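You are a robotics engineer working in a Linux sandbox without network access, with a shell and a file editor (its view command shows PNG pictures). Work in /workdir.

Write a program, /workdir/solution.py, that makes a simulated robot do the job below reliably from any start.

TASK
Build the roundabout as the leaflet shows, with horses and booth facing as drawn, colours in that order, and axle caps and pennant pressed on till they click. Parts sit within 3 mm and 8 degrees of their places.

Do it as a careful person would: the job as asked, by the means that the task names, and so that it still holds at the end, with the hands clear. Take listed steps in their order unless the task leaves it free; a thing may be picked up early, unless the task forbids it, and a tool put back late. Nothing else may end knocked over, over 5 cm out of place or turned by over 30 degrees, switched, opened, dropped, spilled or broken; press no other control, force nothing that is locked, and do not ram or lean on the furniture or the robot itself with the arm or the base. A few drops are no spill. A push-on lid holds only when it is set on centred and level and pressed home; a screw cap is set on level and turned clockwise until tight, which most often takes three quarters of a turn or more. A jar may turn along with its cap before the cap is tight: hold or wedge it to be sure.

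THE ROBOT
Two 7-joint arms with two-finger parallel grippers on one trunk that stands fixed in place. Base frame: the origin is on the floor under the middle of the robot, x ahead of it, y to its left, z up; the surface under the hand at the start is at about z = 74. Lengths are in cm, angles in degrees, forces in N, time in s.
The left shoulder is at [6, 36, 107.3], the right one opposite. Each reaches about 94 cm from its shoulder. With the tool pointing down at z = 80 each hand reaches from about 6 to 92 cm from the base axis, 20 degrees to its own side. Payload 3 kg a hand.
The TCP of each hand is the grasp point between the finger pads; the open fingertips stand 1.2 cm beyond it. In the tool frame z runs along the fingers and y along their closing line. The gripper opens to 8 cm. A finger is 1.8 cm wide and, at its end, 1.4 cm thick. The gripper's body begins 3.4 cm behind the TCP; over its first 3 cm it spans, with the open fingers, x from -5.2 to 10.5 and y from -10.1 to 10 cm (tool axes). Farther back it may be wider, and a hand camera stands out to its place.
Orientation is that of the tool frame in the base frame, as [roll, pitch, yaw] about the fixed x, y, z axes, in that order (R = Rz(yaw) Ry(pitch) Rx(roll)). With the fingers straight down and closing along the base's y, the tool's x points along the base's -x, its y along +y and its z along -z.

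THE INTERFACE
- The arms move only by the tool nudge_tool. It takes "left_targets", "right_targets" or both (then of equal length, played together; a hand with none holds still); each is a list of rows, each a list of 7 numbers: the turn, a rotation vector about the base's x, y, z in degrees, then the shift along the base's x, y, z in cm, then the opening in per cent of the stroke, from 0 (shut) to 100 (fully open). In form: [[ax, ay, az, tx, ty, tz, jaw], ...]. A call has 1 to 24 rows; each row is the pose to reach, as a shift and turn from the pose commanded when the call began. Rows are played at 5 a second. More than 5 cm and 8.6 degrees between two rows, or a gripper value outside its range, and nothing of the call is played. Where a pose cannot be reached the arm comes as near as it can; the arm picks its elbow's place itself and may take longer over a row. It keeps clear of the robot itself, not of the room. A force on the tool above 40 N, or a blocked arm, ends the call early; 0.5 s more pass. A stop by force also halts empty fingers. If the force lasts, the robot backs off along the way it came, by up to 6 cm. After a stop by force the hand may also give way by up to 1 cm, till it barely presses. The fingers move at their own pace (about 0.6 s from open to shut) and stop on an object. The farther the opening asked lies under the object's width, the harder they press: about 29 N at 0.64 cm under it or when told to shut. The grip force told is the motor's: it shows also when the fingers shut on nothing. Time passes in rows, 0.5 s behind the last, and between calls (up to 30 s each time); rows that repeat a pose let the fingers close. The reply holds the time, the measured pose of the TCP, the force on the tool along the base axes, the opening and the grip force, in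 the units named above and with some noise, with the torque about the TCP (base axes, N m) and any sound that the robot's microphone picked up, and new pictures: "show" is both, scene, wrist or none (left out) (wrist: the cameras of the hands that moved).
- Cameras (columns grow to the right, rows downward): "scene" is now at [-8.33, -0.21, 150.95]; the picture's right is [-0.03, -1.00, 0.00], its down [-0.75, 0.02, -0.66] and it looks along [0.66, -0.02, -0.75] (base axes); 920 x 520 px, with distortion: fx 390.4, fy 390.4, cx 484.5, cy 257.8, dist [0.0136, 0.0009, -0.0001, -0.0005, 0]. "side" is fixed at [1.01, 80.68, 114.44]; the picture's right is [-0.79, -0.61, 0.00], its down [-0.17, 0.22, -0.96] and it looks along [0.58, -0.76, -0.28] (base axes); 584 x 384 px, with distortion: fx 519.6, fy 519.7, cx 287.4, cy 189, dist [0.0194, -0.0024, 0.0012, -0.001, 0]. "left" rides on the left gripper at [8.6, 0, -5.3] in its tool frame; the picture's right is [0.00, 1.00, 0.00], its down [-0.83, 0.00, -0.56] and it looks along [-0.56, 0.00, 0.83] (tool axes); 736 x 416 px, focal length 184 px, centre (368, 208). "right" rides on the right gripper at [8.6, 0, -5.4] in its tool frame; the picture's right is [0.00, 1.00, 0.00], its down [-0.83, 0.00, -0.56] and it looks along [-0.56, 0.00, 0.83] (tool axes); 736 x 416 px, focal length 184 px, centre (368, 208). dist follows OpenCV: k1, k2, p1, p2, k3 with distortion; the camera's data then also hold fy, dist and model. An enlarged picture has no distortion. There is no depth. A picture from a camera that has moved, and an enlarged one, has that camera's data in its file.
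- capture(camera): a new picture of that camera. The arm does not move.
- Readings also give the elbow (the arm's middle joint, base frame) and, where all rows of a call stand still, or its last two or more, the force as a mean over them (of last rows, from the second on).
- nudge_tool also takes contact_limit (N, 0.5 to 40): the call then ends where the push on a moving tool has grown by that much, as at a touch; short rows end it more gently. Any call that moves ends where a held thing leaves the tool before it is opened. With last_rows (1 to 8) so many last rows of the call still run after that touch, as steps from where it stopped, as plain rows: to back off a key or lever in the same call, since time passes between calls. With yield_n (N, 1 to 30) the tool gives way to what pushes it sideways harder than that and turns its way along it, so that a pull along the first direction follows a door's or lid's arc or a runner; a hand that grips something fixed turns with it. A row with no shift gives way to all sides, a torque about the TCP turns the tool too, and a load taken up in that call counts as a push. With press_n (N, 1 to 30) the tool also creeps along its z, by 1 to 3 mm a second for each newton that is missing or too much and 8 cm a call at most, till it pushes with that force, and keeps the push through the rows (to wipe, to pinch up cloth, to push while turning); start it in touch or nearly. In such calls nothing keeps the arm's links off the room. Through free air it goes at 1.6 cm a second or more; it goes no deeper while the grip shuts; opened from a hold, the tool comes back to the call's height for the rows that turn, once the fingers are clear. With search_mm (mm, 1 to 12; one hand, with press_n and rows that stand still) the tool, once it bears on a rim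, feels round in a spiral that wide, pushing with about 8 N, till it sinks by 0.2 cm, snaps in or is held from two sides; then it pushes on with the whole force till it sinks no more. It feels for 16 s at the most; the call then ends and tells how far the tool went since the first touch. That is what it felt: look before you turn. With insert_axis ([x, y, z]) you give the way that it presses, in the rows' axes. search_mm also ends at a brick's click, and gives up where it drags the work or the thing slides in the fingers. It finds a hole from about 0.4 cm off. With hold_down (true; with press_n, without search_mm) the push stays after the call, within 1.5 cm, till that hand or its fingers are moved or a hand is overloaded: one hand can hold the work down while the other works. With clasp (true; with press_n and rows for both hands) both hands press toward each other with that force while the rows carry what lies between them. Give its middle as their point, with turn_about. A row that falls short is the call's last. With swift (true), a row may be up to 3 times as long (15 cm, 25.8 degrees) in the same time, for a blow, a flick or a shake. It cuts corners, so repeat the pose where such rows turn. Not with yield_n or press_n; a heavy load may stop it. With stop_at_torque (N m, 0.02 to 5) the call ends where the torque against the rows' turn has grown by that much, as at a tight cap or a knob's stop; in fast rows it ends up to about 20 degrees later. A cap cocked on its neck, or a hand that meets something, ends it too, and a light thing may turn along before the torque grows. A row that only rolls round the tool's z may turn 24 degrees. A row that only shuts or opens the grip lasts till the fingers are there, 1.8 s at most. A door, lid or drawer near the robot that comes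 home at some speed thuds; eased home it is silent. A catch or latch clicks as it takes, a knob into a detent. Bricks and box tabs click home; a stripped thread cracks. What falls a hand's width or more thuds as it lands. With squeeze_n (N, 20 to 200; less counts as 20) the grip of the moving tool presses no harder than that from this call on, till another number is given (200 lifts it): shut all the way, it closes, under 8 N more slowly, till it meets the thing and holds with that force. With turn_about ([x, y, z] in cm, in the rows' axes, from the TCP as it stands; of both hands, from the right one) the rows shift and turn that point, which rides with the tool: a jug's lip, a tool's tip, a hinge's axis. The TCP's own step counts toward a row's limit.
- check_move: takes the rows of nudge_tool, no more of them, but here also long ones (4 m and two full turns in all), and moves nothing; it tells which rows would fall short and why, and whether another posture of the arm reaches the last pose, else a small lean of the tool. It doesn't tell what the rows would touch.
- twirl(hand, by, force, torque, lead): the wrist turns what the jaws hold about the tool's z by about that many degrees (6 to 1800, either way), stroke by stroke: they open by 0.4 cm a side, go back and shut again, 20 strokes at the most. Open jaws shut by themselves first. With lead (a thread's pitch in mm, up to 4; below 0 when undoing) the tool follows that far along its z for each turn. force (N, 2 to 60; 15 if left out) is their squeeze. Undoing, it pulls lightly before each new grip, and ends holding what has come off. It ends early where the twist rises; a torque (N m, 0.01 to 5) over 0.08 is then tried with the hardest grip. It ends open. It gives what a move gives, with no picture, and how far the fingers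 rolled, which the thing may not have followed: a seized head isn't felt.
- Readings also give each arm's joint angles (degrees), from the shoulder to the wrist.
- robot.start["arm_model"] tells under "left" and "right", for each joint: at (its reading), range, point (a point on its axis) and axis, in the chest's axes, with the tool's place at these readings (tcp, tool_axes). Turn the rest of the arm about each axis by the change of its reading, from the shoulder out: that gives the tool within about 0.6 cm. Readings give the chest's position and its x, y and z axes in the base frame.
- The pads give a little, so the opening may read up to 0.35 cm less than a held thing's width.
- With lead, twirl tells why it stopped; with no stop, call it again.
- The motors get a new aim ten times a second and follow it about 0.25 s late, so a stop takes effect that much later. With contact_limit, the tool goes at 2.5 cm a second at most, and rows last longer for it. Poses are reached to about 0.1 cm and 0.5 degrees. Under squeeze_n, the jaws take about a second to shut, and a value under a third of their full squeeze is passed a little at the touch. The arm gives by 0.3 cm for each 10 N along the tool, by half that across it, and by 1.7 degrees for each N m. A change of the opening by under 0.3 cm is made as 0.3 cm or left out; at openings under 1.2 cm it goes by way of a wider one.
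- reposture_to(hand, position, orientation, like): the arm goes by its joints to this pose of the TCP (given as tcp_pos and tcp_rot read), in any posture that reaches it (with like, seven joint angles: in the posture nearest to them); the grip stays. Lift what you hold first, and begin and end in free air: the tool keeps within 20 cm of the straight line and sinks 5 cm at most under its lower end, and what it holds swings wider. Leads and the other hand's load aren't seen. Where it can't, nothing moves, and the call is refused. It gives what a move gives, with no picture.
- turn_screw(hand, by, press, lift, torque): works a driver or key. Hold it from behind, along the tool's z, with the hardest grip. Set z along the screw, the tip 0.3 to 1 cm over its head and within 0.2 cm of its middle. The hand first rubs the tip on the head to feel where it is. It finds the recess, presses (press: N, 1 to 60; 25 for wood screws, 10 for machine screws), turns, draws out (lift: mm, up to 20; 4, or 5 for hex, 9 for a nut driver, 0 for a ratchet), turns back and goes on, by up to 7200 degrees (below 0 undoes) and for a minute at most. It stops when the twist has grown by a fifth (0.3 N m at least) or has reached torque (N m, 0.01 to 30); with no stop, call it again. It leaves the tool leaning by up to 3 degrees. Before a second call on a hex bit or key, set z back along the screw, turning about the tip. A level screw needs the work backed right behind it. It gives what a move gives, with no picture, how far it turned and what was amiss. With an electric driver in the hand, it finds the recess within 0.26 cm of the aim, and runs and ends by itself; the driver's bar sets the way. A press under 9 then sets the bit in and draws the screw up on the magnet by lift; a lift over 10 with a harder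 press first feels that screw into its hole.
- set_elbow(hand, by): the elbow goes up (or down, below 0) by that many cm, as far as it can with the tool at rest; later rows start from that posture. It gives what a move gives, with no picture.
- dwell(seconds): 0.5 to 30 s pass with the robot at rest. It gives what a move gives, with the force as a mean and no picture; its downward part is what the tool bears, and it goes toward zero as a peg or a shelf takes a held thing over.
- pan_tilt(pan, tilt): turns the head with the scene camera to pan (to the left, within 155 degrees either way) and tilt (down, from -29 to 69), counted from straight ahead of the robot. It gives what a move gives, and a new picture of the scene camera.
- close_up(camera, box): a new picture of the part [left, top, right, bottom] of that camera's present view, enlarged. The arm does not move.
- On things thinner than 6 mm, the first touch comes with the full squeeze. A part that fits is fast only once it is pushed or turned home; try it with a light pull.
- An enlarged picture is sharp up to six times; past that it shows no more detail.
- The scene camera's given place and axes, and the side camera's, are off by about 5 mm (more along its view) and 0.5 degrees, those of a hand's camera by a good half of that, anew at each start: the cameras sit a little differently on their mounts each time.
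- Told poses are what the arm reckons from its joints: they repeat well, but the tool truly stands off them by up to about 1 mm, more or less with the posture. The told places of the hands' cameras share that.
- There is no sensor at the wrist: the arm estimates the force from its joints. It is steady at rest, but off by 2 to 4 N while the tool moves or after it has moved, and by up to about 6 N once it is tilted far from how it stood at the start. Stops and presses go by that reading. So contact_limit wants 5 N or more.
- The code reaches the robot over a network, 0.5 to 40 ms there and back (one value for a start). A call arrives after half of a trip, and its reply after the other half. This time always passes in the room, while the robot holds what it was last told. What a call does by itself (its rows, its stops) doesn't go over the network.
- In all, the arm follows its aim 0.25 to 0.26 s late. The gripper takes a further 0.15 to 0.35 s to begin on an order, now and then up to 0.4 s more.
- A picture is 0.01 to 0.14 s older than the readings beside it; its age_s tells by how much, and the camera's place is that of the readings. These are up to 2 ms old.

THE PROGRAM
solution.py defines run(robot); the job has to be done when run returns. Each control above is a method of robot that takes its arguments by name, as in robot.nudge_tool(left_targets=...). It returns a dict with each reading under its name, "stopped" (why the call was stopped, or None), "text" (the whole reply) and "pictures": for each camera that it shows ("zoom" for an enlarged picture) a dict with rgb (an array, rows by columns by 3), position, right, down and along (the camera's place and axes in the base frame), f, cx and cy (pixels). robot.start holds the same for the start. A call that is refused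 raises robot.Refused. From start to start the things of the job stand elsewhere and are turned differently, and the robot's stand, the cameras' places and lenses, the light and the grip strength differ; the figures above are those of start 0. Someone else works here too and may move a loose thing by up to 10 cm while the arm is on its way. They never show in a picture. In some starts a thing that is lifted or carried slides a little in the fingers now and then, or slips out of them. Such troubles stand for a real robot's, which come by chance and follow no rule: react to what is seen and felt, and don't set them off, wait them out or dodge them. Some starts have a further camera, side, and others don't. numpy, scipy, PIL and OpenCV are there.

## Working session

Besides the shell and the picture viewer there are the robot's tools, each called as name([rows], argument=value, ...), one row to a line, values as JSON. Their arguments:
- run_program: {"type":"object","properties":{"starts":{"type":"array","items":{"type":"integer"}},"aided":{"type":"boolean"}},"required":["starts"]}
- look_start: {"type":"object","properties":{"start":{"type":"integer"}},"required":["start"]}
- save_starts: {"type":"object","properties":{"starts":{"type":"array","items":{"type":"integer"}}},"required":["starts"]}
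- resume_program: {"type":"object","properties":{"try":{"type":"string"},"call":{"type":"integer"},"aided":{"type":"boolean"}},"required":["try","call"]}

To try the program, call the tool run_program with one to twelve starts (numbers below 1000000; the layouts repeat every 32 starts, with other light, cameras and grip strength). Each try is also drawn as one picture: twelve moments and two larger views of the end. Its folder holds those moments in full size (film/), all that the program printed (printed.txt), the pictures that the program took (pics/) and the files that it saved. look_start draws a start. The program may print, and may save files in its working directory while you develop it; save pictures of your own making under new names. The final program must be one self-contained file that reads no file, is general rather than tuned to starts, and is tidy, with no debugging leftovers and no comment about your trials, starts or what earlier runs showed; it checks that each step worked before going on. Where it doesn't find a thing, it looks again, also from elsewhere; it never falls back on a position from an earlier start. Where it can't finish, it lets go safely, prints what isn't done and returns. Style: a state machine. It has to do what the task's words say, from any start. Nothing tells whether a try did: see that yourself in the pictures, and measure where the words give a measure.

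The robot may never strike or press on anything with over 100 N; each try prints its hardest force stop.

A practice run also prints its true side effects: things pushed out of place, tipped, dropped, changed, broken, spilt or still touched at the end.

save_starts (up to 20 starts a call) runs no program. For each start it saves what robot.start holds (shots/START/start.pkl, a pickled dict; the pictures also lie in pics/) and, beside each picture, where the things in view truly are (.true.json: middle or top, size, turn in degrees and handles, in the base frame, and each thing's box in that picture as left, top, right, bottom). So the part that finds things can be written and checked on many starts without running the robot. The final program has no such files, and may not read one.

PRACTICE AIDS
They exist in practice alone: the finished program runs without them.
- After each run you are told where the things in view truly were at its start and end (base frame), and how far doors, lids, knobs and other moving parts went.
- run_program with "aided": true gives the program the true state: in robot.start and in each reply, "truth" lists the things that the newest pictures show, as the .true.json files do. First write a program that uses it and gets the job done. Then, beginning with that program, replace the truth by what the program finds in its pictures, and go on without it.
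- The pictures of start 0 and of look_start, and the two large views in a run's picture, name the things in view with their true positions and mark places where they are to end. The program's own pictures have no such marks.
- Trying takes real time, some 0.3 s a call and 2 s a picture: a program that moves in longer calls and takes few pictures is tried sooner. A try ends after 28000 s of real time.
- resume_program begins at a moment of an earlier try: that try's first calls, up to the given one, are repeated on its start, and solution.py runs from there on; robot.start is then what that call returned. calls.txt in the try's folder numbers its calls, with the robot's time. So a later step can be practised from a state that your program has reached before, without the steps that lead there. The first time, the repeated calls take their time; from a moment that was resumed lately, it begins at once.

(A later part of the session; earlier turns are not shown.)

```bash
cd /workdir/dev; cat src/e_find.py
```

```text
# ---------------------------------------------------------------------------------------------
# Finding parts
# ---------------------------------------------------------------------------------------------

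SEARCH_SCALE = 13.0     # pixels to the centimetre at which a search is made
SURE, LIKELY, CLEAR_LEAD = 0.75, 0.55, 0.04
UPRIGHT_SPREAD = (0.3, 0.3, 0.03, 0.0, 0.0, 8.0)
LYING_SPREAD = (0.3, 0.3, 0.05, 4.0, 4.0, 8.0)
PROPPED_SPREAD = (0.6, 0.6, 0.6, 12.0, 12.0, 12.0)
FIRM_SPREAD = (0.025, 0.05, 0.025, 0.5, 0.5, 0.7)
SLID_SPREAD = (0.15, 0.05, 0.15, 1.0, 6.0, 4.0)


@dataclass(eq=False)
class Thing:
    kind: Kind
    pose: np.ndarray
    score: float = 1.0
    faced: bool = False     # whether a close view has told its front from its back
    propped: bool = False   # whether it has fallen on other things, and may be in any attitude

    @property
    def middle(self):
        return carry(self.pose, self.kind.mesh.middle)

    @property
    def foot(self):
        """The height of its lowest point."""
        return carry(self.pose, self.kind.mesh.vertices)[:, 2].min()

    @property
    def aloft(self):
        return self.foot > TABLE_HEIGHT + PLATE_HEIGHT / 2

    @property
    def item(self):
        return self.kind.mesh, self.pose


def likeness(mesh, where, view):
    """How well the picture bears out a mesh at a pose, from 0 to 1."""
    small = view.reduced(24.0 / view.scale(carry(where, mesh.middle)))
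    return 0.65 * support(mesh, where, small, 3.0) + 0.35 * colour_match(mesh, where, small)


def settle(kind, guesses, view, reach):
    """The part that fits the picture best within a reach (cm) of one of the guessed poses."""
    small = view.reduced(SEARCH_SCALE / view.scale(carry(guesses[0], kind.mesh.middle)))
    found = sorted((search(kind.mesh, guess, small, reach) for guess in guesses), key=lambda hit: -hit[0])
    things = []
    for score, where in found[:3]:
        if score > 0.85 * found[0][0]:
            spread = np.array(UPRIGHT_SPREAD if tilt(where) < 5 else LYING_SPREAD)
            where = refine(kind.mesh, where, small, spread, 0.25, 3.0)
            if small is not view:
                where = refine(kind.mesh, where, view, spread * (1, 1, 0.3, 1, 1, 1), 0.06)
            things.append(Thing(kind, where, likeness(kind.mesh, where, view)))
    return max(things, key=lambda thing: thing.score, default=Thing(kind, guesses[0], 0.0))


def resting(kind, rest, spot, level):
    """The poses that look different for a part in one of its rests, with its middle over a spot."""
    period = kind.period if tilt(rest) % 179 < 5 else 360
    rest = shift(*spot[:2] - carry(rest, kind.mesh.middle)[:2], level) @ rest
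    return [spun(rest, spin, spot) for spin in np.arange(0, period or 1, 20 if kind.mesh.radius < 3 else period / 8)]


@functools.cache
def attitudes(kind):
    """Poses about the middle of a part's colour that give all its looks, within some degrees."""
    corners = kind.mesh.triangles[kind.mesh.colours == kind.colour].reshape(-1, 3)
    centred = shift(*-(corners.min(0) + corners.max(0)) / 2)
    spins = np.arange(0, kind.period, min(30, kind.period / 3)) if kind.period else [0]
    leans = np.arange(0, max(90, *map(tilt, kind.rests)) + 29, 30)
    return [turn(Z, bearing) @ turn(Y, lean) @ turn(Z, spin) @ centred for lean in leans for spin in spins
            for bearing in np.linspace(0, 360, max(round(14 * np.sin(np.radians(lean))), 1), endpoint=False)]


def prop(kind, view, pixel, known, guesses=()):
    """The part that fits the picture best in any attitude, at rest on the known items somewhere
    along a pixel's line of sight. Such a fit is easier to find, so it scores a little less."""
    mesh, guesses = kind.mesh, list(guesses)
    floor = np.maximum(cv2.morphologyEx(relief(known, 0.1, 0), cv2.MORPH_OPEN, disc(0.5 / CELL)), TABLE_HEIGHT)
    spots = view.on_level(pixel, TABLE_HEIGHT + np.arange(MAST_HEIGHT + 2, -1, -0.2)[:, None])
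    for attitude in attitudes(kind):
        points = carry(attitude, mesh.points(0.5)) + spots[:, None]
        sunk = (floor[cells(points)] > points[..., 2]).mean(1) > 0.02
        guesses += [shift(*spot) @ attitude for spot in spots[1:][sunk[1:] > sunk[:-1]]]
    rough, fine = (view.reduced(width / mesh.radius / view.scale(spots[-20])) for width in (30, 70))
    things = []
    for _, where in sorted((search(mesh, guess, rough, 1.0) for guess in guesses), key=lambda hit: -hit[0])[:16]:
        for picture, error in ((rough, 0.15), (fine, 0.08), (view, 0.02)):
            where = refine(mesh, where, picture, PROPPED_SPREAD, error * mesh.radius, 3.0 + 3 * (picture is view))
        things.append(Thing(kind, where, likeness(mesh, where, view) - 2 * CLEAR_LEAD, faced=True, propped=True))
    return max(things, key=lambda thing: thing.score)


def flagged(thing, view):
    """The thing; a standing pennant whose flag is far off the teal in a view is turned to cover it."""
    if thing.kind is not PENNANT or tilt(thing.pose) > 20:
        return thing
    pole = np.maximum(*(silhouette(view, [(PENNANT.mesh, thing.pose @ turn(Z, spin))], GOLD) for spin in (0, 180)))
    teal = (view.colours[TEAL] - 0.4) * (1 - pole) / view.scale(thing.middle) ** 2

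    def merit(spin):
        flag = silhouette(view, [(PENNANT.mesh, thing.pose @ turn(Z, spin))], TEAL)
        return teal[flag > 0].sum() - abs(spin) / 5000

    best = max(range(-180, 180, 5), key=merit)
    return replace(thing, pose=thing.pose @ turn(Z, best if abs(best) > 25 else 0), faced=True)


def relocate(thing, view, reach):
    """The thing as a closer view shows it, within a reach (cm) of where it was believed to be.
    Where it fits poorly as it was believed to lie, its other rests are tried."""
    kind = thing.kind

    def best(*angles):
        return settle(kind, [spun(thing.pose, angle, thing.middle) for angle in angles], view, reach)

    if kind.period != 360 and tilt(thing.pose) % 160 < 20:
        seen = replace(best(0), faced=True)
    else:
        kept, flipped = best(0, -20, 20), best(180, 160, 200)
        lead = kept.score - flipped.score
        seen = replace(flipped if lead < -CLEAR_LEAD else kept, faced=thing.faced or abs(lead) > CLEAR_LEAD)
    if seen.score > SURE:
        return seen
    other = settle(kind, [guess for rest in kind.rests for guess in resting(kind, rest, thing.middle, thing.foot)],
                   view, reach + 0.7)
    return other if other.score > max(seen.score + 2 * CLEAR_LEAD, LIKELY + 0.1) else seen


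def refit(thing, view):
    """A held thing as a view shows it. The fingers centre it, but it can slide and turn between them."""
    mesh, back = thing.kind.mesh, inverse(view.tool)
    local = copy.copy(view)
    local.camera = back @ view.camera

    def best(guesses, spread, error):
        poses = [view.tool @ refine(mesh, guess, local, spread, error) for guess in guesses]
        return max((replace(thing, pose=where, score=likeness(mesh, where, view)) for where in poses),
                   key=lambda fit: fit.score)

    def variants(fit, slides, swings, spins):
        held = back @ fit.pose
        return ([shift(*slide) @ turn(Y, swing) @ held for slide in slides for swing in swings]
                + [held @ turn(Z, spin) for spin in spins])

    firm = best(variants(thing, np.outer((0, -0.06, 0.06), Y), [0], []), FIRM_SPREAD, 0.08)
    moved = length(firm.middle - thing.middle) > 0.1
    if firm.score > max(SURE, thing.score - 0.06) and not moved:
        return firm
    slid = best(variants(thing, np.outer((0, 0.3, 0.7), back[:3, :3] @ -Z), (0, -10, 10, -22, 22), (-20, -10, 10, 20)),
                SLID_SPREAD, 0.25)
    slid = best(variants(slid, np.outer((0, -0.25, 0.25), unit(local.camera[:3, 3])), (0, -4, 4), (-8, 8)),
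                SLID_SPREAD, 0.1)
    return slid if slid.score > firm.score + (0.01 if moved else 0.07) else firm


def track(items, screens, view, spread):
    """The small motion of the first of some items, which move as one, that fits them to a view,
    and how well the clearest of them then fits."""
    origin, back = items[0][1], inverse(view.camera)
    tracks = [(item[0], view.behind([other for other in items + screens if other is not item]),
               lambda step, local=inverse(origin) @ item[1]: back @ nudged(origin, step) @ local) for item in items]
    reaches = np.geomspace(np.clip(0.35 * view.scale(origin[:3, 3]), 4, 40), 2, 6)
    step = align(tracks, spread, reaches, spacing=8.0)
    return step, max(support(mesh, view.camera @ place(step), own) for mesh, own, place in tracks)


def blobs(view, colour, ignored=False):
    """The middles and sizes (pixels) of the patches of a colour; of grey, the dark spots."""
    if colour == GREY:
        light = view.shades[..., 1]
        mask = (cv2.morphologyEx(light, cv2.MORPH_BLACKHAT, np.ones((15, 15))) > 0.25)
        mask &= view.colours[GREY] > 0.4
    else:
        mask = view.colours[colour] > 0.5
        mask = cv2.morphologyEx(mask.astype(np.uint8), cv2.MORPH_CLOSE, np.ones((3, 3)))
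    _, _, stats, middles = cv2.connectedComponentsWithStats(np.uint8(mask > ignored))
    return [(middle, area) for middle, area in zip(middles[1:], stats[1:, cv2.CC_STAT_AREA]) if area >= 8]


def silhouette(view, items, colour=None):
    """The pixels that meshes at their poses cover, or those to which they give a colour."""
    mask, back = np.zeros(view.rgb.shape[:2], np.uint8), inverse(view.camera)
    for mesh, where in sorted(items, key=lambda item: item[1][2, 3]):
        a, b, c = local = carry(back @ where, mesh.triangles).transpose(1, 0, 2)
        shown = (local[..., 2] > 0.5).all(0) & ((np.cross(b - a, c - a) * a).sum(1) < 0)
        for corners, own in zip(view.pixels(local).transpose(1, 0, 2)[shown], mesh.colours[shown]):
            cv2.fillConvexPoly(mask, np.round(corners).astype(np.int32), int(colour in (None, own)))
    return mask


def guesses_at(kind, rests, view, pixel, area):
    """The poses on the table that would give such a patch of the part's colour."""
    spots = [view.on_level(pixel, TABLE_HEIGHT + carry(rest, kind.mesh.middle)[2]) for rest in rests]
    return [guess for rest, spot in zip(rests, spots) for guess in resting(kind, rest, spot, TABLE_HEIGHT)
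            if kind.patch_size[0] <= np.sqrt(area) / view.scale(spot) <= kind.patch_size[1]]


def detect(view, wanted, known):
    """The parts of the wanted kinds (a list, with repeats) that a view shows besides the known items.

    The patches of each colour are tried, where many parts are wanted at first only for standing
    ones. What is left of them is tried again, and last for parts that the known items prop up."""
    tried, done, few = [], set(), len(wanted) < 5
    covered = silhouette(view, known)
    free = cv2.erode(np.uint8(bare_table(view)), disc(1)) | covered
    for lying in (few, few, True):
        sure, doubtful = certainties(tried, wanted, view)
        taken = cv2.dilate(covered | silhouette(view, [thing.item for thing in sure]), disc(1))
        for kind in doubtful:
            for pixel, area in blobs(view, kind.colour, taken):
                rests = kind.rests if lying or kind is PENNANT else kind.rests[:1]
                guesses = guesses_at(kind, rests, view, pixel, area)
                trial = (kind, len(guesses), *pixel)
                if guesses and trial not in done and stands_free(kind, guesses[0], view, free):
                    done.add(trial)
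                    thing = settle(kind, guesses, view, 0.7 + 0.25 * kind.mesh.radius)
                    tried += [thing] * bool(view.shows(view.project(carry(thing.pose, kind.mesh.vertices))).all())
    for kind in certainties(tried, wanted, view)[1] if few else ():
        props = [prop(kind, view.behind(known), pixel, known) for pixel in odd_patches(kind, view, known)[:3]]
        tried += [thing for thing in props if thing.score > LIKELY + CLEAR_LEAD]
    return best_of(tried, wanted, view)


def certainties(things, wanted, view):
    """The things that are surely what they seem, and the wanted kinds that they leave open."""
    sure = [thing for thing in best_of(things, wanted, view) if thing.score > SURE]
    return sure, list(collections.Counter(wanted) - collections.Counter(thing.kind for thing in sure))


def odd_patches(kind, view, known):
    """The middles of the patches of a part's colour on or next to the known items that these
    don't account for, the largest first."""
    gaps = cv2.distanceTransform(1 - silhouette(view, known), cv2.DIST_L2, 3)
    patches = blobs(view, kind.colour, cv2.dilate(silhouette(view, known, kind.colour), disc(2)))
    middles = []
    for pixel, area in sorted(patches, key=lambda patch: -patch[1]):
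        scale = view.scale(view.on_level(pixel, TABLE_HEIGHT + 4))
        if (0.7 * kind.patch_size[0] < np.sqrt(area) / scale < 1.2 * kind.patch_size[1]
                and gaps[int(pixel[1]), int(pixel[0])] < kind.mesh.radius * scale):
            middles.append(pixel)
    return middles


def stands_free(kind, where, view, free):
    """Whether there is some free ground around a part, unlike one on a leaflet or another kit."""
    ring = [(x, y, where[2, 3]) for x, y in circle(kind.mesh.radius + 1.0, where[:2, 3], 36)]
    return sample(free, view.project([ring])).mean() > 0.3


def best_of(things, wanted, view):
    """The likeliest things that don't displace or hide each other, no more than are wanted."""
    chosen = []
    for thing in sorted(things, key=lambda thing: -thing.score):
        room = wanted.count(thing.kind) > sum(other.kind is thing.kind for other in chosen)
        if (thing.score > LIKELY and room and not any(overlap(thing, other) for other in chosen)
                and exposure(thing, view, [other.item for other in chosen]) > 0.4):
            chosen.append(thing)
    return chosen


def overlap(one, other):
    radii = sorted(thing.kind.mesh.radius for thing in (one, other))
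    return length((one.middle - other.middle)[:2]) < 0.7 * radii[1]


def exposure(thing, view, screens):
    """The share of a thing that some meshes at their poses leave to be seen."""
    local = inverse(view.camera) @ thing.pose
    seen, whole = (len(surface(thing.kind.mesh, local, view.behind(items))[0]) for items in (screens, []))
    return seen / max(whole, 1)


def find_base(view):
    """The base's pose from the largest purple patch in a picture, and how well it fits."""
    patches = blobs(view, PURPLE)
    if not patches:
        return None, 0.0
    level = TABLE_HEIGHT + PLATE_HEIGHT
    middle = view.on_level(max(patches, key=lambda patch: patch[1])[0], level)
    guesses = [shift(*middle) @ turn(Z, yaw) @ shift(*-BASE.middle[:2]) for yaw in range(0, 360, 5)]
    small = view.reduced(0.6 * SEARCH_SCALE / view.scale(middle))
    where = max((search(BASE, guess, small, 1.5) for guess in guesses), key=lambda hit: hit[0])[1]
    return fit_base([where, where @ shift(*BASE.middle[:2]) @ turn(Z, 180) @ shift(*-BASE.middle[:2])], view, 1.0)


def fit_base(guesses, view, reach):
    """The base's pose in the frame that the view's camera is believed in, and how well it fits.

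    A fit can catch on the wrong row of the plate's holes, so the rows next to it are tried too."""
    small = view.reduced(SEARCH_SCALE / view.scale(guesses[0][:3, 3]))

    def best(starts):
        poses = [refine(BASE, where, small, (0.3, 0.3, 0.4, 0.7, 0.7, 2.0), 0.3) for where in starts]
        poses = [refine(BASE, where, view, (0.3, 0.3, 0.3, 0.5, 0.5, 1.0), 0.1) for where in poses]
        return max(((where, support(BASE, where, view)) for where in poses), key=lambda fit: fit[1])

    hits = [sorted((search(BASE, raised(guess, rise), small, reach) for rise in np.linspace(-1.2, 1.2, 7)),
                   key=lambda hit: -hit[0]) for guess in guesses]
    where, score = best([where for some in hits for _, where in some[:2]])
    if score > 0.85:
        return where, score
    return best([where @ shift(HOLE_PITCH * x, HOLE_PITCH * y) for x in (-1, 0, 1) for y in (-1, 0, 1)])


def calibrate(views, base):
    """From a hand camera's pictures of the base: the step that corrects the camera's mount, and
    the base's pose as that arm reckons it. The arm may also be off a little in each picture."""
    fits = [fit_base([base], view, 2.5) for view in views]
    views, seen = ([entry for entry, (_, score) in zip(entries, fits) if score > SURE]
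                   for entries in (views, [where for where, _ in fits]))
    if len(views) < 3:
        return None
    spread = np.concatenate([[0.4] * 3, [0.5] * 3, (1, 1, 0.1, 0.05, 0.05, 2), [0.02] * 3 * len(views)])

    def placer(index):
        return lambda values: inverse(shift(*values[12 + 3 * index:][:3]) @ views[index].camera
                                      @ nudged(np.eye(4), values[:6])) @ nudged(base, values[6:12])

    def misses(values):
        return np.concatenate([values / spread] + [
            difference(placer(index)(values), inverse(view.camera) @ where) / np.repeat((0.005, 0.05), 3)
            for index, (view, where) in enumerate(zip(views, seen))])

    values = least_squares(misses, np.zeros(len(spread))).x
    values = align([(BASE, view, placer(index)) for index, view in enumerate(views)], spread, (3, 2, 2), values)
    return values[:6], nudged(base, values[6:12])
```

```bash
cd /workdir/dev; cat src/c_fit.py src/d_scene.py
```

```text
# ---------------------------------------------------------------------------------------------
# Pictures, and fitting meshes to their edges
# ---------------------------------------------------------------------------------------------

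def told_camera(picture):
    axes = np.column_stack([picture["right"], picture["down"], picture["along"]])
    return pose(Rotation.from_matrix(axes).as_matrix(), picture["position"])


# Each colour is a stretch, and a width round it, in the plane of log(red / green) and
# log(blue / green) that has the table's hue at zero.
HUES = {RED: ((0.5, -0.07), (1.6, -0.16), 0.14), TEAL: ((-0.26, -0.01), (-1.0, -0.03), 0.11),
        GOLD: ((0.18, -0.52), (0.3, -1.4), 0.15), PURPLE: ((0.17, 0.15), (0.36, 0.42), 0.09),
        CREAM: ((0.09, -0.16), (0.11, -0.24), 0.09), GREY: ((0.0, 0.0), (0.04, -0.03), 0.08)}
DIRECTIONS = 8
EDGE_SLOPE = 0.04
EDGE_TRUST = 0.1


class View:
    """A picture with the pose of its camera and the table's hue as that camera sees it."""

    def __init__(self, picture, camera, table_hue=None, tool=None):
        self.rgb, self.camera, self.table_hue, self.tool = picture["rgb"], camera, table_hue, tool
        self.focal, self.centre = picture["f"], np.array([picture["cx"], picture["cy"]]) - 0.5
        self.size = np.array(self.rgb.shape[1::-1])
        self.screens, self.smaller = [], {}

    def shades(self):
        return np.log(cv2.GaussianBlur(self.rgb.astype(np.float32), (0, 0), 0.8) + 16)

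    def hues(self):
        return self.shades[..., ::2] - self.shades[..., 1:2]

    def commonest_hue(self, but=()):
        """The hue that most of the picture has, outside some meshes at their poses."""
        hues = self.hues[::3, ::3][silhouette(self, but)[::3, ::3] == 0]
        hue = np.median(hues, axis=0)
        for width in (0.1, 0.05, 0.03, 0.03):
            hue = np.average(hues, axis=0, weights=1 / (1 + (length(hues - hue) / width) ** 4))
        return hue

    def colours(self):
        """For each colour, how much each pixel looks like it."""
        chroma = self.hues - np.float32(self.table_hue)
        likeness = []
        for colour in range(len(HUES)):
            start, end, width = (np.float32(entry) for entry in HUES[colour])
            share = np.clip((chroma - start) @ (end - start) / length(end - start) ** 2, 0, 1)
            miss = length(chroma - start - share[..., None] * (end - start))
            likeness.append(1 / (1 + (miss / width) ** 4))
        return np.array(likeness)

    def features(self):
        """The colours, and after them how clear an edge there is across each direction."""
        gx, gy = (cv2.Sobel(self.shades, -1, *order, scale=1 / 8) for order in ((1, 0), (0, 1)))
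        slopes = [length(gx * np.float32(np.cos(a)) + gy * np.float32(np.sin(a)))
                  for a in np.arange(DIRECTIONS) * np.pi / DIRECTIONS]
        edges = [cv2.GaussianBlur(np.maximum(slope - other, 0) / (slope + EDGE_SLOPE), (0, 0), 0.7)
                 for slope, other in zip(slopes, np.roll(slopes, DIRECTIONS // 2, axis=0))]
        return np.concatenate([self.colours, edges])

    def scale(self, point):
        """Pixels to the centimetre at a point."""
        return self.focal / max(carry(inverse(self.camera), point)[2], 1.0)

    def reduced(self, factor):
        """The same view with fewer pixels."""
        divisor = int(1 / factor + 0.35)
        if divisor < 2:
            return self
        if divisor not in self.smaller:
            rgb = cv2.resize(self.rgb, None, fx=1 / divisor, fy=1 / divisor, interpolation=cv2.INTER_AREA)
            cx, cy = (self.centre + 0.5) / divisor
            self.smaller[divisor] = View(dict(rgb=rgb, f=self.focal / divisor, cx=cx, cy=cy), None, self.table_hue)
        small = self.smaller[divisor]
        small.camera, small.screens = self.camera, self.screens
        return small

    def pixels(self, local):
        return self.centre + self.focal * local[..., :2] / np.maximum(local[..., 2:], 1e-3)

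    def project(self, points):
        return self.pixels(carry(inverse(self.camera), points))

    def rays(self, pixels):
        flat = (np.asarray(pixels, float) - self.centre) / self.focal
        return np.concatenate([flat, np.ones_like(flat[..., :1])], axis=-1)

    def on_level(self, pixels, height):
        """Where the rays through these pixels meet a level plane."""
        rays = self.rays(pixels) @ self.camera[:3, :3].T
        return self.camera[:3, 3] + rays * (height - self.camera[2, 3]) / rays[..., 2:]

    def shows(self, pixels, margin=0.0):
        return ((pixels >= margin) & (pixels <= self.size - 1 - margin)).all(-1)

    def behind(self, items):
        """The same view, in which these meshes at their poses hide what lies behind them."""
        other = copy.copy(self)
        other.screens = [(mesh, inverse(self.camera) @ where) for mesh, where in items]
        return other

    def triangles(self, mesh, local):
        """The triangles of a mesh in the camera's frame, and after them those that may hide it."""
        middle, triangles = carry(local, mesh.middle), [carry(local, mesh.triangles)]
        for screen, where in self.screens:
            other = carry(where, screen.middle)
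            widths = np.arcsin(np.minimum((mesh.radius / length(middle), screen.radius / length(other)), 1))
            if np.arccos(np.clip(unit(middle) @ unit(other), -1, 1)) < widths.sum():
                triangles.append(carry(where, screen.triangles))
        return np.concatenate(triangles)


def sample(image, pixels):
    pixels = pixels.astype(np.float32)
    return cv2.remap(image, pixels[..., 0], pixels[..., 1], cv2.INTER_LINEAR,
                     borderMode=cv2.BORDER_REPLICATE)


@dataclass
class Contour:
    """Points on the visible edges of a mesh, and where the picture has an edge next to each."""
    edge: np.ndarray
    fraction: np.ndarray
    points: np.ndarray
    pixels: np.ndarray
    across: np.ndarray
    weight: np.ndarray
    offset: np.ndarray = None
    strength: np.ndarray = None


def contour(mesh, local, view, spacing=6.0):
    """The visible edges of a mesh whose pose is given in the camera's frame."""
    eye = inverse(local)[:3, 3]
    first, second = (((eye - mesh.starts) * normals).sum(1) > 0 for normals in mesh.normals)
    edges = np.flatnonzero((first != second) | (mesh.sharp & first))
    spans = view.pixels(carry(local, mesh.ends[edges])) - view.pixels(carry(local, mesh.starts[edges]))
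    shares = np.minimum(length(spans) / spacing, 80)
    counts = np.where(shares > 0.15, np.ceil(shares), 0).astype(int)
    index = np.repeat(np.arange(len(edges)), counts)
    fraction = (np.arange(len(index)) - (np.cumsum(counts) - counts)[index] + 0.5) / counts[index]
    edge = edges[index]
    points = mesh.starts[edge] + (mesh.ends[edge] - mesh.starts[edge]) * fraction[:, None]
    rays = carry(local, points)
    pixels = view.pixels(rays)
    seen = np.flatnonzero(view.shows(pixels, 3) & (rays[:, 2] > 1))
    depth, _ = cast(view.triangles(mesh, local), rays[seen])
    seen = seen[(1 - depth) * length(rays[seen]) < 0.04]
    across = unit(spans[index] @ np.array([[0.0, 1.0], [-1.0, 0.0]]))
    weight = shares[index] / counts[index]
    return Contour(edge[seen], fraction[seen], points[seen], pixels[seen], across[seen], weight[seen])


def find_edges(line, view, reach):
    """Looks across the contour, so many pixels either way, for the nearest clear edge."""
    if not len(line.points):
        line.offset = line.strength = np.zeros(0)
        return line
    steps = np.arange(-np.ceil(reach) - 3, np.ceil(reach) + 4)
    along = line.across @ np.array([[0.0, 1.0], [-1.0, 0.0]])
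    track = line.pixels[:, None] + line.across[:, None] * steps[:, None]
    profile = sum(sample(view.shades, track + side * along[:, None]) for side in (-1.5, 0, 1.5)) / 3
    slope = length(profile[:, 2:] - profile[:, :-2]) / 2
    before, here, after = slope[:, :-2], slope[:, 1:-1], slope[:, 2:]
    steps = steps[2:-2]
    clear = here / (here + EDGE_SLOPE)
    merit = clear * (here >= before) * (here >= after) * np.exp(-0.5 * (steps / reach) ** 2)
    rows, best = np.arange(len(merit)), merit.argmax(1)
    before, here, after = before[rows, best], here[rows, best], after[rows, best]
    line.offset = steps[best] + np.clip((after - before) / (2 * (2 * here - before - after) + 1e-9), -1, 1)
    line.strength = np.clip((here / EDGE_SLOPE - 0.25) * 2, 0, 1) * (merit[rows, best] > 0)
    return line


def align(tracks, spread, reaches, start=None, spacing=6.0):
    """Finds the parameters that lay meshes on the edges of their pictures.

    A track is (mesh, view, place), where place(parameters) is the mesh's pose in the view's
    camera frame. The parameters are expected within their spread of zero."""
    spread = np.asarray(spread, float)
    values = np.zeros(len(spread)) if start is None else np.array(start, float)
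    free = np.flatnonzero(spread > 0)
    for reach in reaches:
        lines = [find_edges(contour(mesh, place(values), view, spacing), view, reach)
                 for mesh, view, place in tracks]

        def misses(trial):
            return np.concatenate([
                ((view.pixels(carry(place(trial), line.points)) - line.pixels) * line.across).sum(1)
                - line.offset for (_, view, place), line in zip(tracks, lines)])

        miss = misses(values)
        probes = np.diag(spread * 1e-3)[free]
        slopes = np.column_stack([(misses(values + probe) - miss) * 1e3 for probe in probes])
        trust = np.concatenate([line.weight * line.strength for line in lines]) * EDGE_TRUST
        step = np.zeros(len(free))
        for scale in np.geomspace(reach, max(reach / 4, 0.7), 6):
            weight = trust / (1 + ((miss + slopes @ step) / scale) ** 2) ** 2
            step = np.linalg.solve((slopes.T * weight) @ slopes + np.eye(len(free)),
                                   -(slopes.T * weight) @ miss - values[free] / spread[free])
        values[free] += step * spread[free]
    return values


def support(mesh, where, view, spacing=5.0):
    """The share of a mesh's visible edges that the picture bears out."""
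    line = find_edges(contour(mesh, inverse(view.camera) @ where, view, spacing), view, 2.0)
    close = np.exp(-0.5 * (line.offset / 1.3) ** 2)
    return (line.weight * line.strength * close).sum() / (line.weight.sum() + 3)


def refine(mesh, guess, view, spread, error, spacing=6.0):
    """Fits a pose that is off by some error (cm), within a spread of three shifts and turns."""
    back = inverse(view.camera)
    reaches = np.geomspace(np.clip(error * view.scale(guess[:3, 3]), 3, 40), 2, 5)
    tracks = [(mesh, view, lambda step: back @ nudged(guess, step))]
    return nudged(guess, align(tracks, spread, reaches, spacing=spacing))


def surface(mesh, local, view, count=250):
    """Pixels spread over the visible surface of a mesh, and the colours that they should have."""
    corners = view.pixels(carry(local, mesh.vertices))
    low, high = np.clip(corners.min(0), 0, view.size - 1), np.clip(corners.max(0), 0, view.size - 1)
    step = max(np.sqrt(np.prod(high - low) / count), 1.0)
    pixels = np.stack(np.meshgrid(*(np.arange(a + step / 2, b, step) for a, b in zip(low, high))), -1)
    pixels = pixels.reshape(-1, 2)
    _, which = cast(view.triangles(mesh, local), view.rays(pixels))
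    own = (which >= 0) & (which < len(mesh.triangles))
    return pixels[own], mesh.colours[which[own]]


def colour_match(mesh, where, view):
    """The share of a mesh's visible surface that has the right colour in the picture."""
    pixels, colours = surface(mesh, inverse(view.camera) @ where, view)
    columns, rows = np.round(pixels).astype(int).T
    return view.colours[colours, rows, columns].sum() / (len(colours) + 2)


def search(mesh, guess, view, reach):
    """Slides a mesh level over the picture by up to a reach (cm): the best score and its pose."""
    local = inverse(view.camera) @ guess
    line = contour(mesh, local, view, 3.0)
    pixels, colours = surface(mesh, local, view)
    directions = np.round(np.radians(heading(line.across.T)) / np.pi * DIRECTIONS).astype(int)
    channels = np.concatenate([colours, len(HUES) + directions % DIRECTIONS])
    weights = np.concatenate([np.full(len(colours), 0.4 / (len(colours) + 2)),
                              line.weight / (line.weight.sum() + 3)])
    spots = np.round(np.concatenate([pixels, line.pixels])).astype(int)
    middle = carry(guess, mesh.middle)
    span = int(np.ceil(reach * view.scale(middle)))
    scores = np.zeros((2 * span + 1, 2 * span + 1), np.float32)
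    for channel, weight, (x, y) in zip(channels, weights.astype(np.float32), spots):
        left, top = max(x - span, 0), max(y - span, 0)
        window = view.features[channel, top:y + span + 1, left:x + span + 1]
        left, top = left - x + span, top - y + span
        scores[top:top + window.shape[0], left:left + window.shape[1]] += weight * window
    best = np.array(np.unravel_index(scores.argmax(), scores.shape))[::-1] - span
    return scores.max(), shift(*(view.on_level(view.project(middle) + best, middle[2]) - middle)) @ guess


HEAD_PANS, HEAD_TILT = (0, -6, 6), 45


def scene_view(robot, attempt):
    """The table as the head sees it, put together from enlarged pictures. The head is turned
    another way for each attempt."""
    wide = robot.pan_tilt(pan=HEAD_PANS[attempt % len(HEAD_PANS)], tilt=HEAD_TILT)["pictures"]["scene"]
    camera, zoom = told_camera(wide), 3.6
    whole = View(wide, camera)
    corners = whole.project([(x, y, TABLE_HEIGHT) for x in (24, 104) for y in (-62, 54)])
    low, high = np.maximum(corners.min(0), 0), np.minimum(corners.max(0), whole.size)
    centre = (whole.centre - low) * zoom
    size = ((high - low) * zoom).astype(int)
    rgb, tile = np.zeros((size[1], size[0], 3), np.uint8), whole.size / zoom
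    counts = np.ceil((high - low + 8) / (tile - 8)).astype(int)
    for corner in itertools.product(*map(np.linspace, low - 4, high + 4 - tile, counts)):
        corner = np.clip(corner, 0, whole.size - tile)
        box = [int(round(edge)) for edge in (*corner, *(corner + tile))]
        piece = View(robot.close_up(camera="scene", box=box)["pictures"]["zoom"], camera)
        ratio = whole.focal * zoom / piece.focal
        warp = np.column_stack([ratio * np.eye(2), centre - ratio * piece.centre])
        gain = wide["rgb"][box[1]:box[3], box[0]:box[2]].mean() / piece.rgb.mean()
        cv2.warpAffine(cv2.convertScaleAbs(piece.rgb, alpha=gain), warp, tuple(size), rgb,
                       cv2.INTER_CUBIC, cv2.BORDER_TRANSPARENT)
    view = View(dict(rgb=rgb, f=whole.focal * zoom, cx=centre[0] + 0.5, cy=centre[1] + 0.5), camera)
    view.table_hue = view.commonest_hue()
    return view
```

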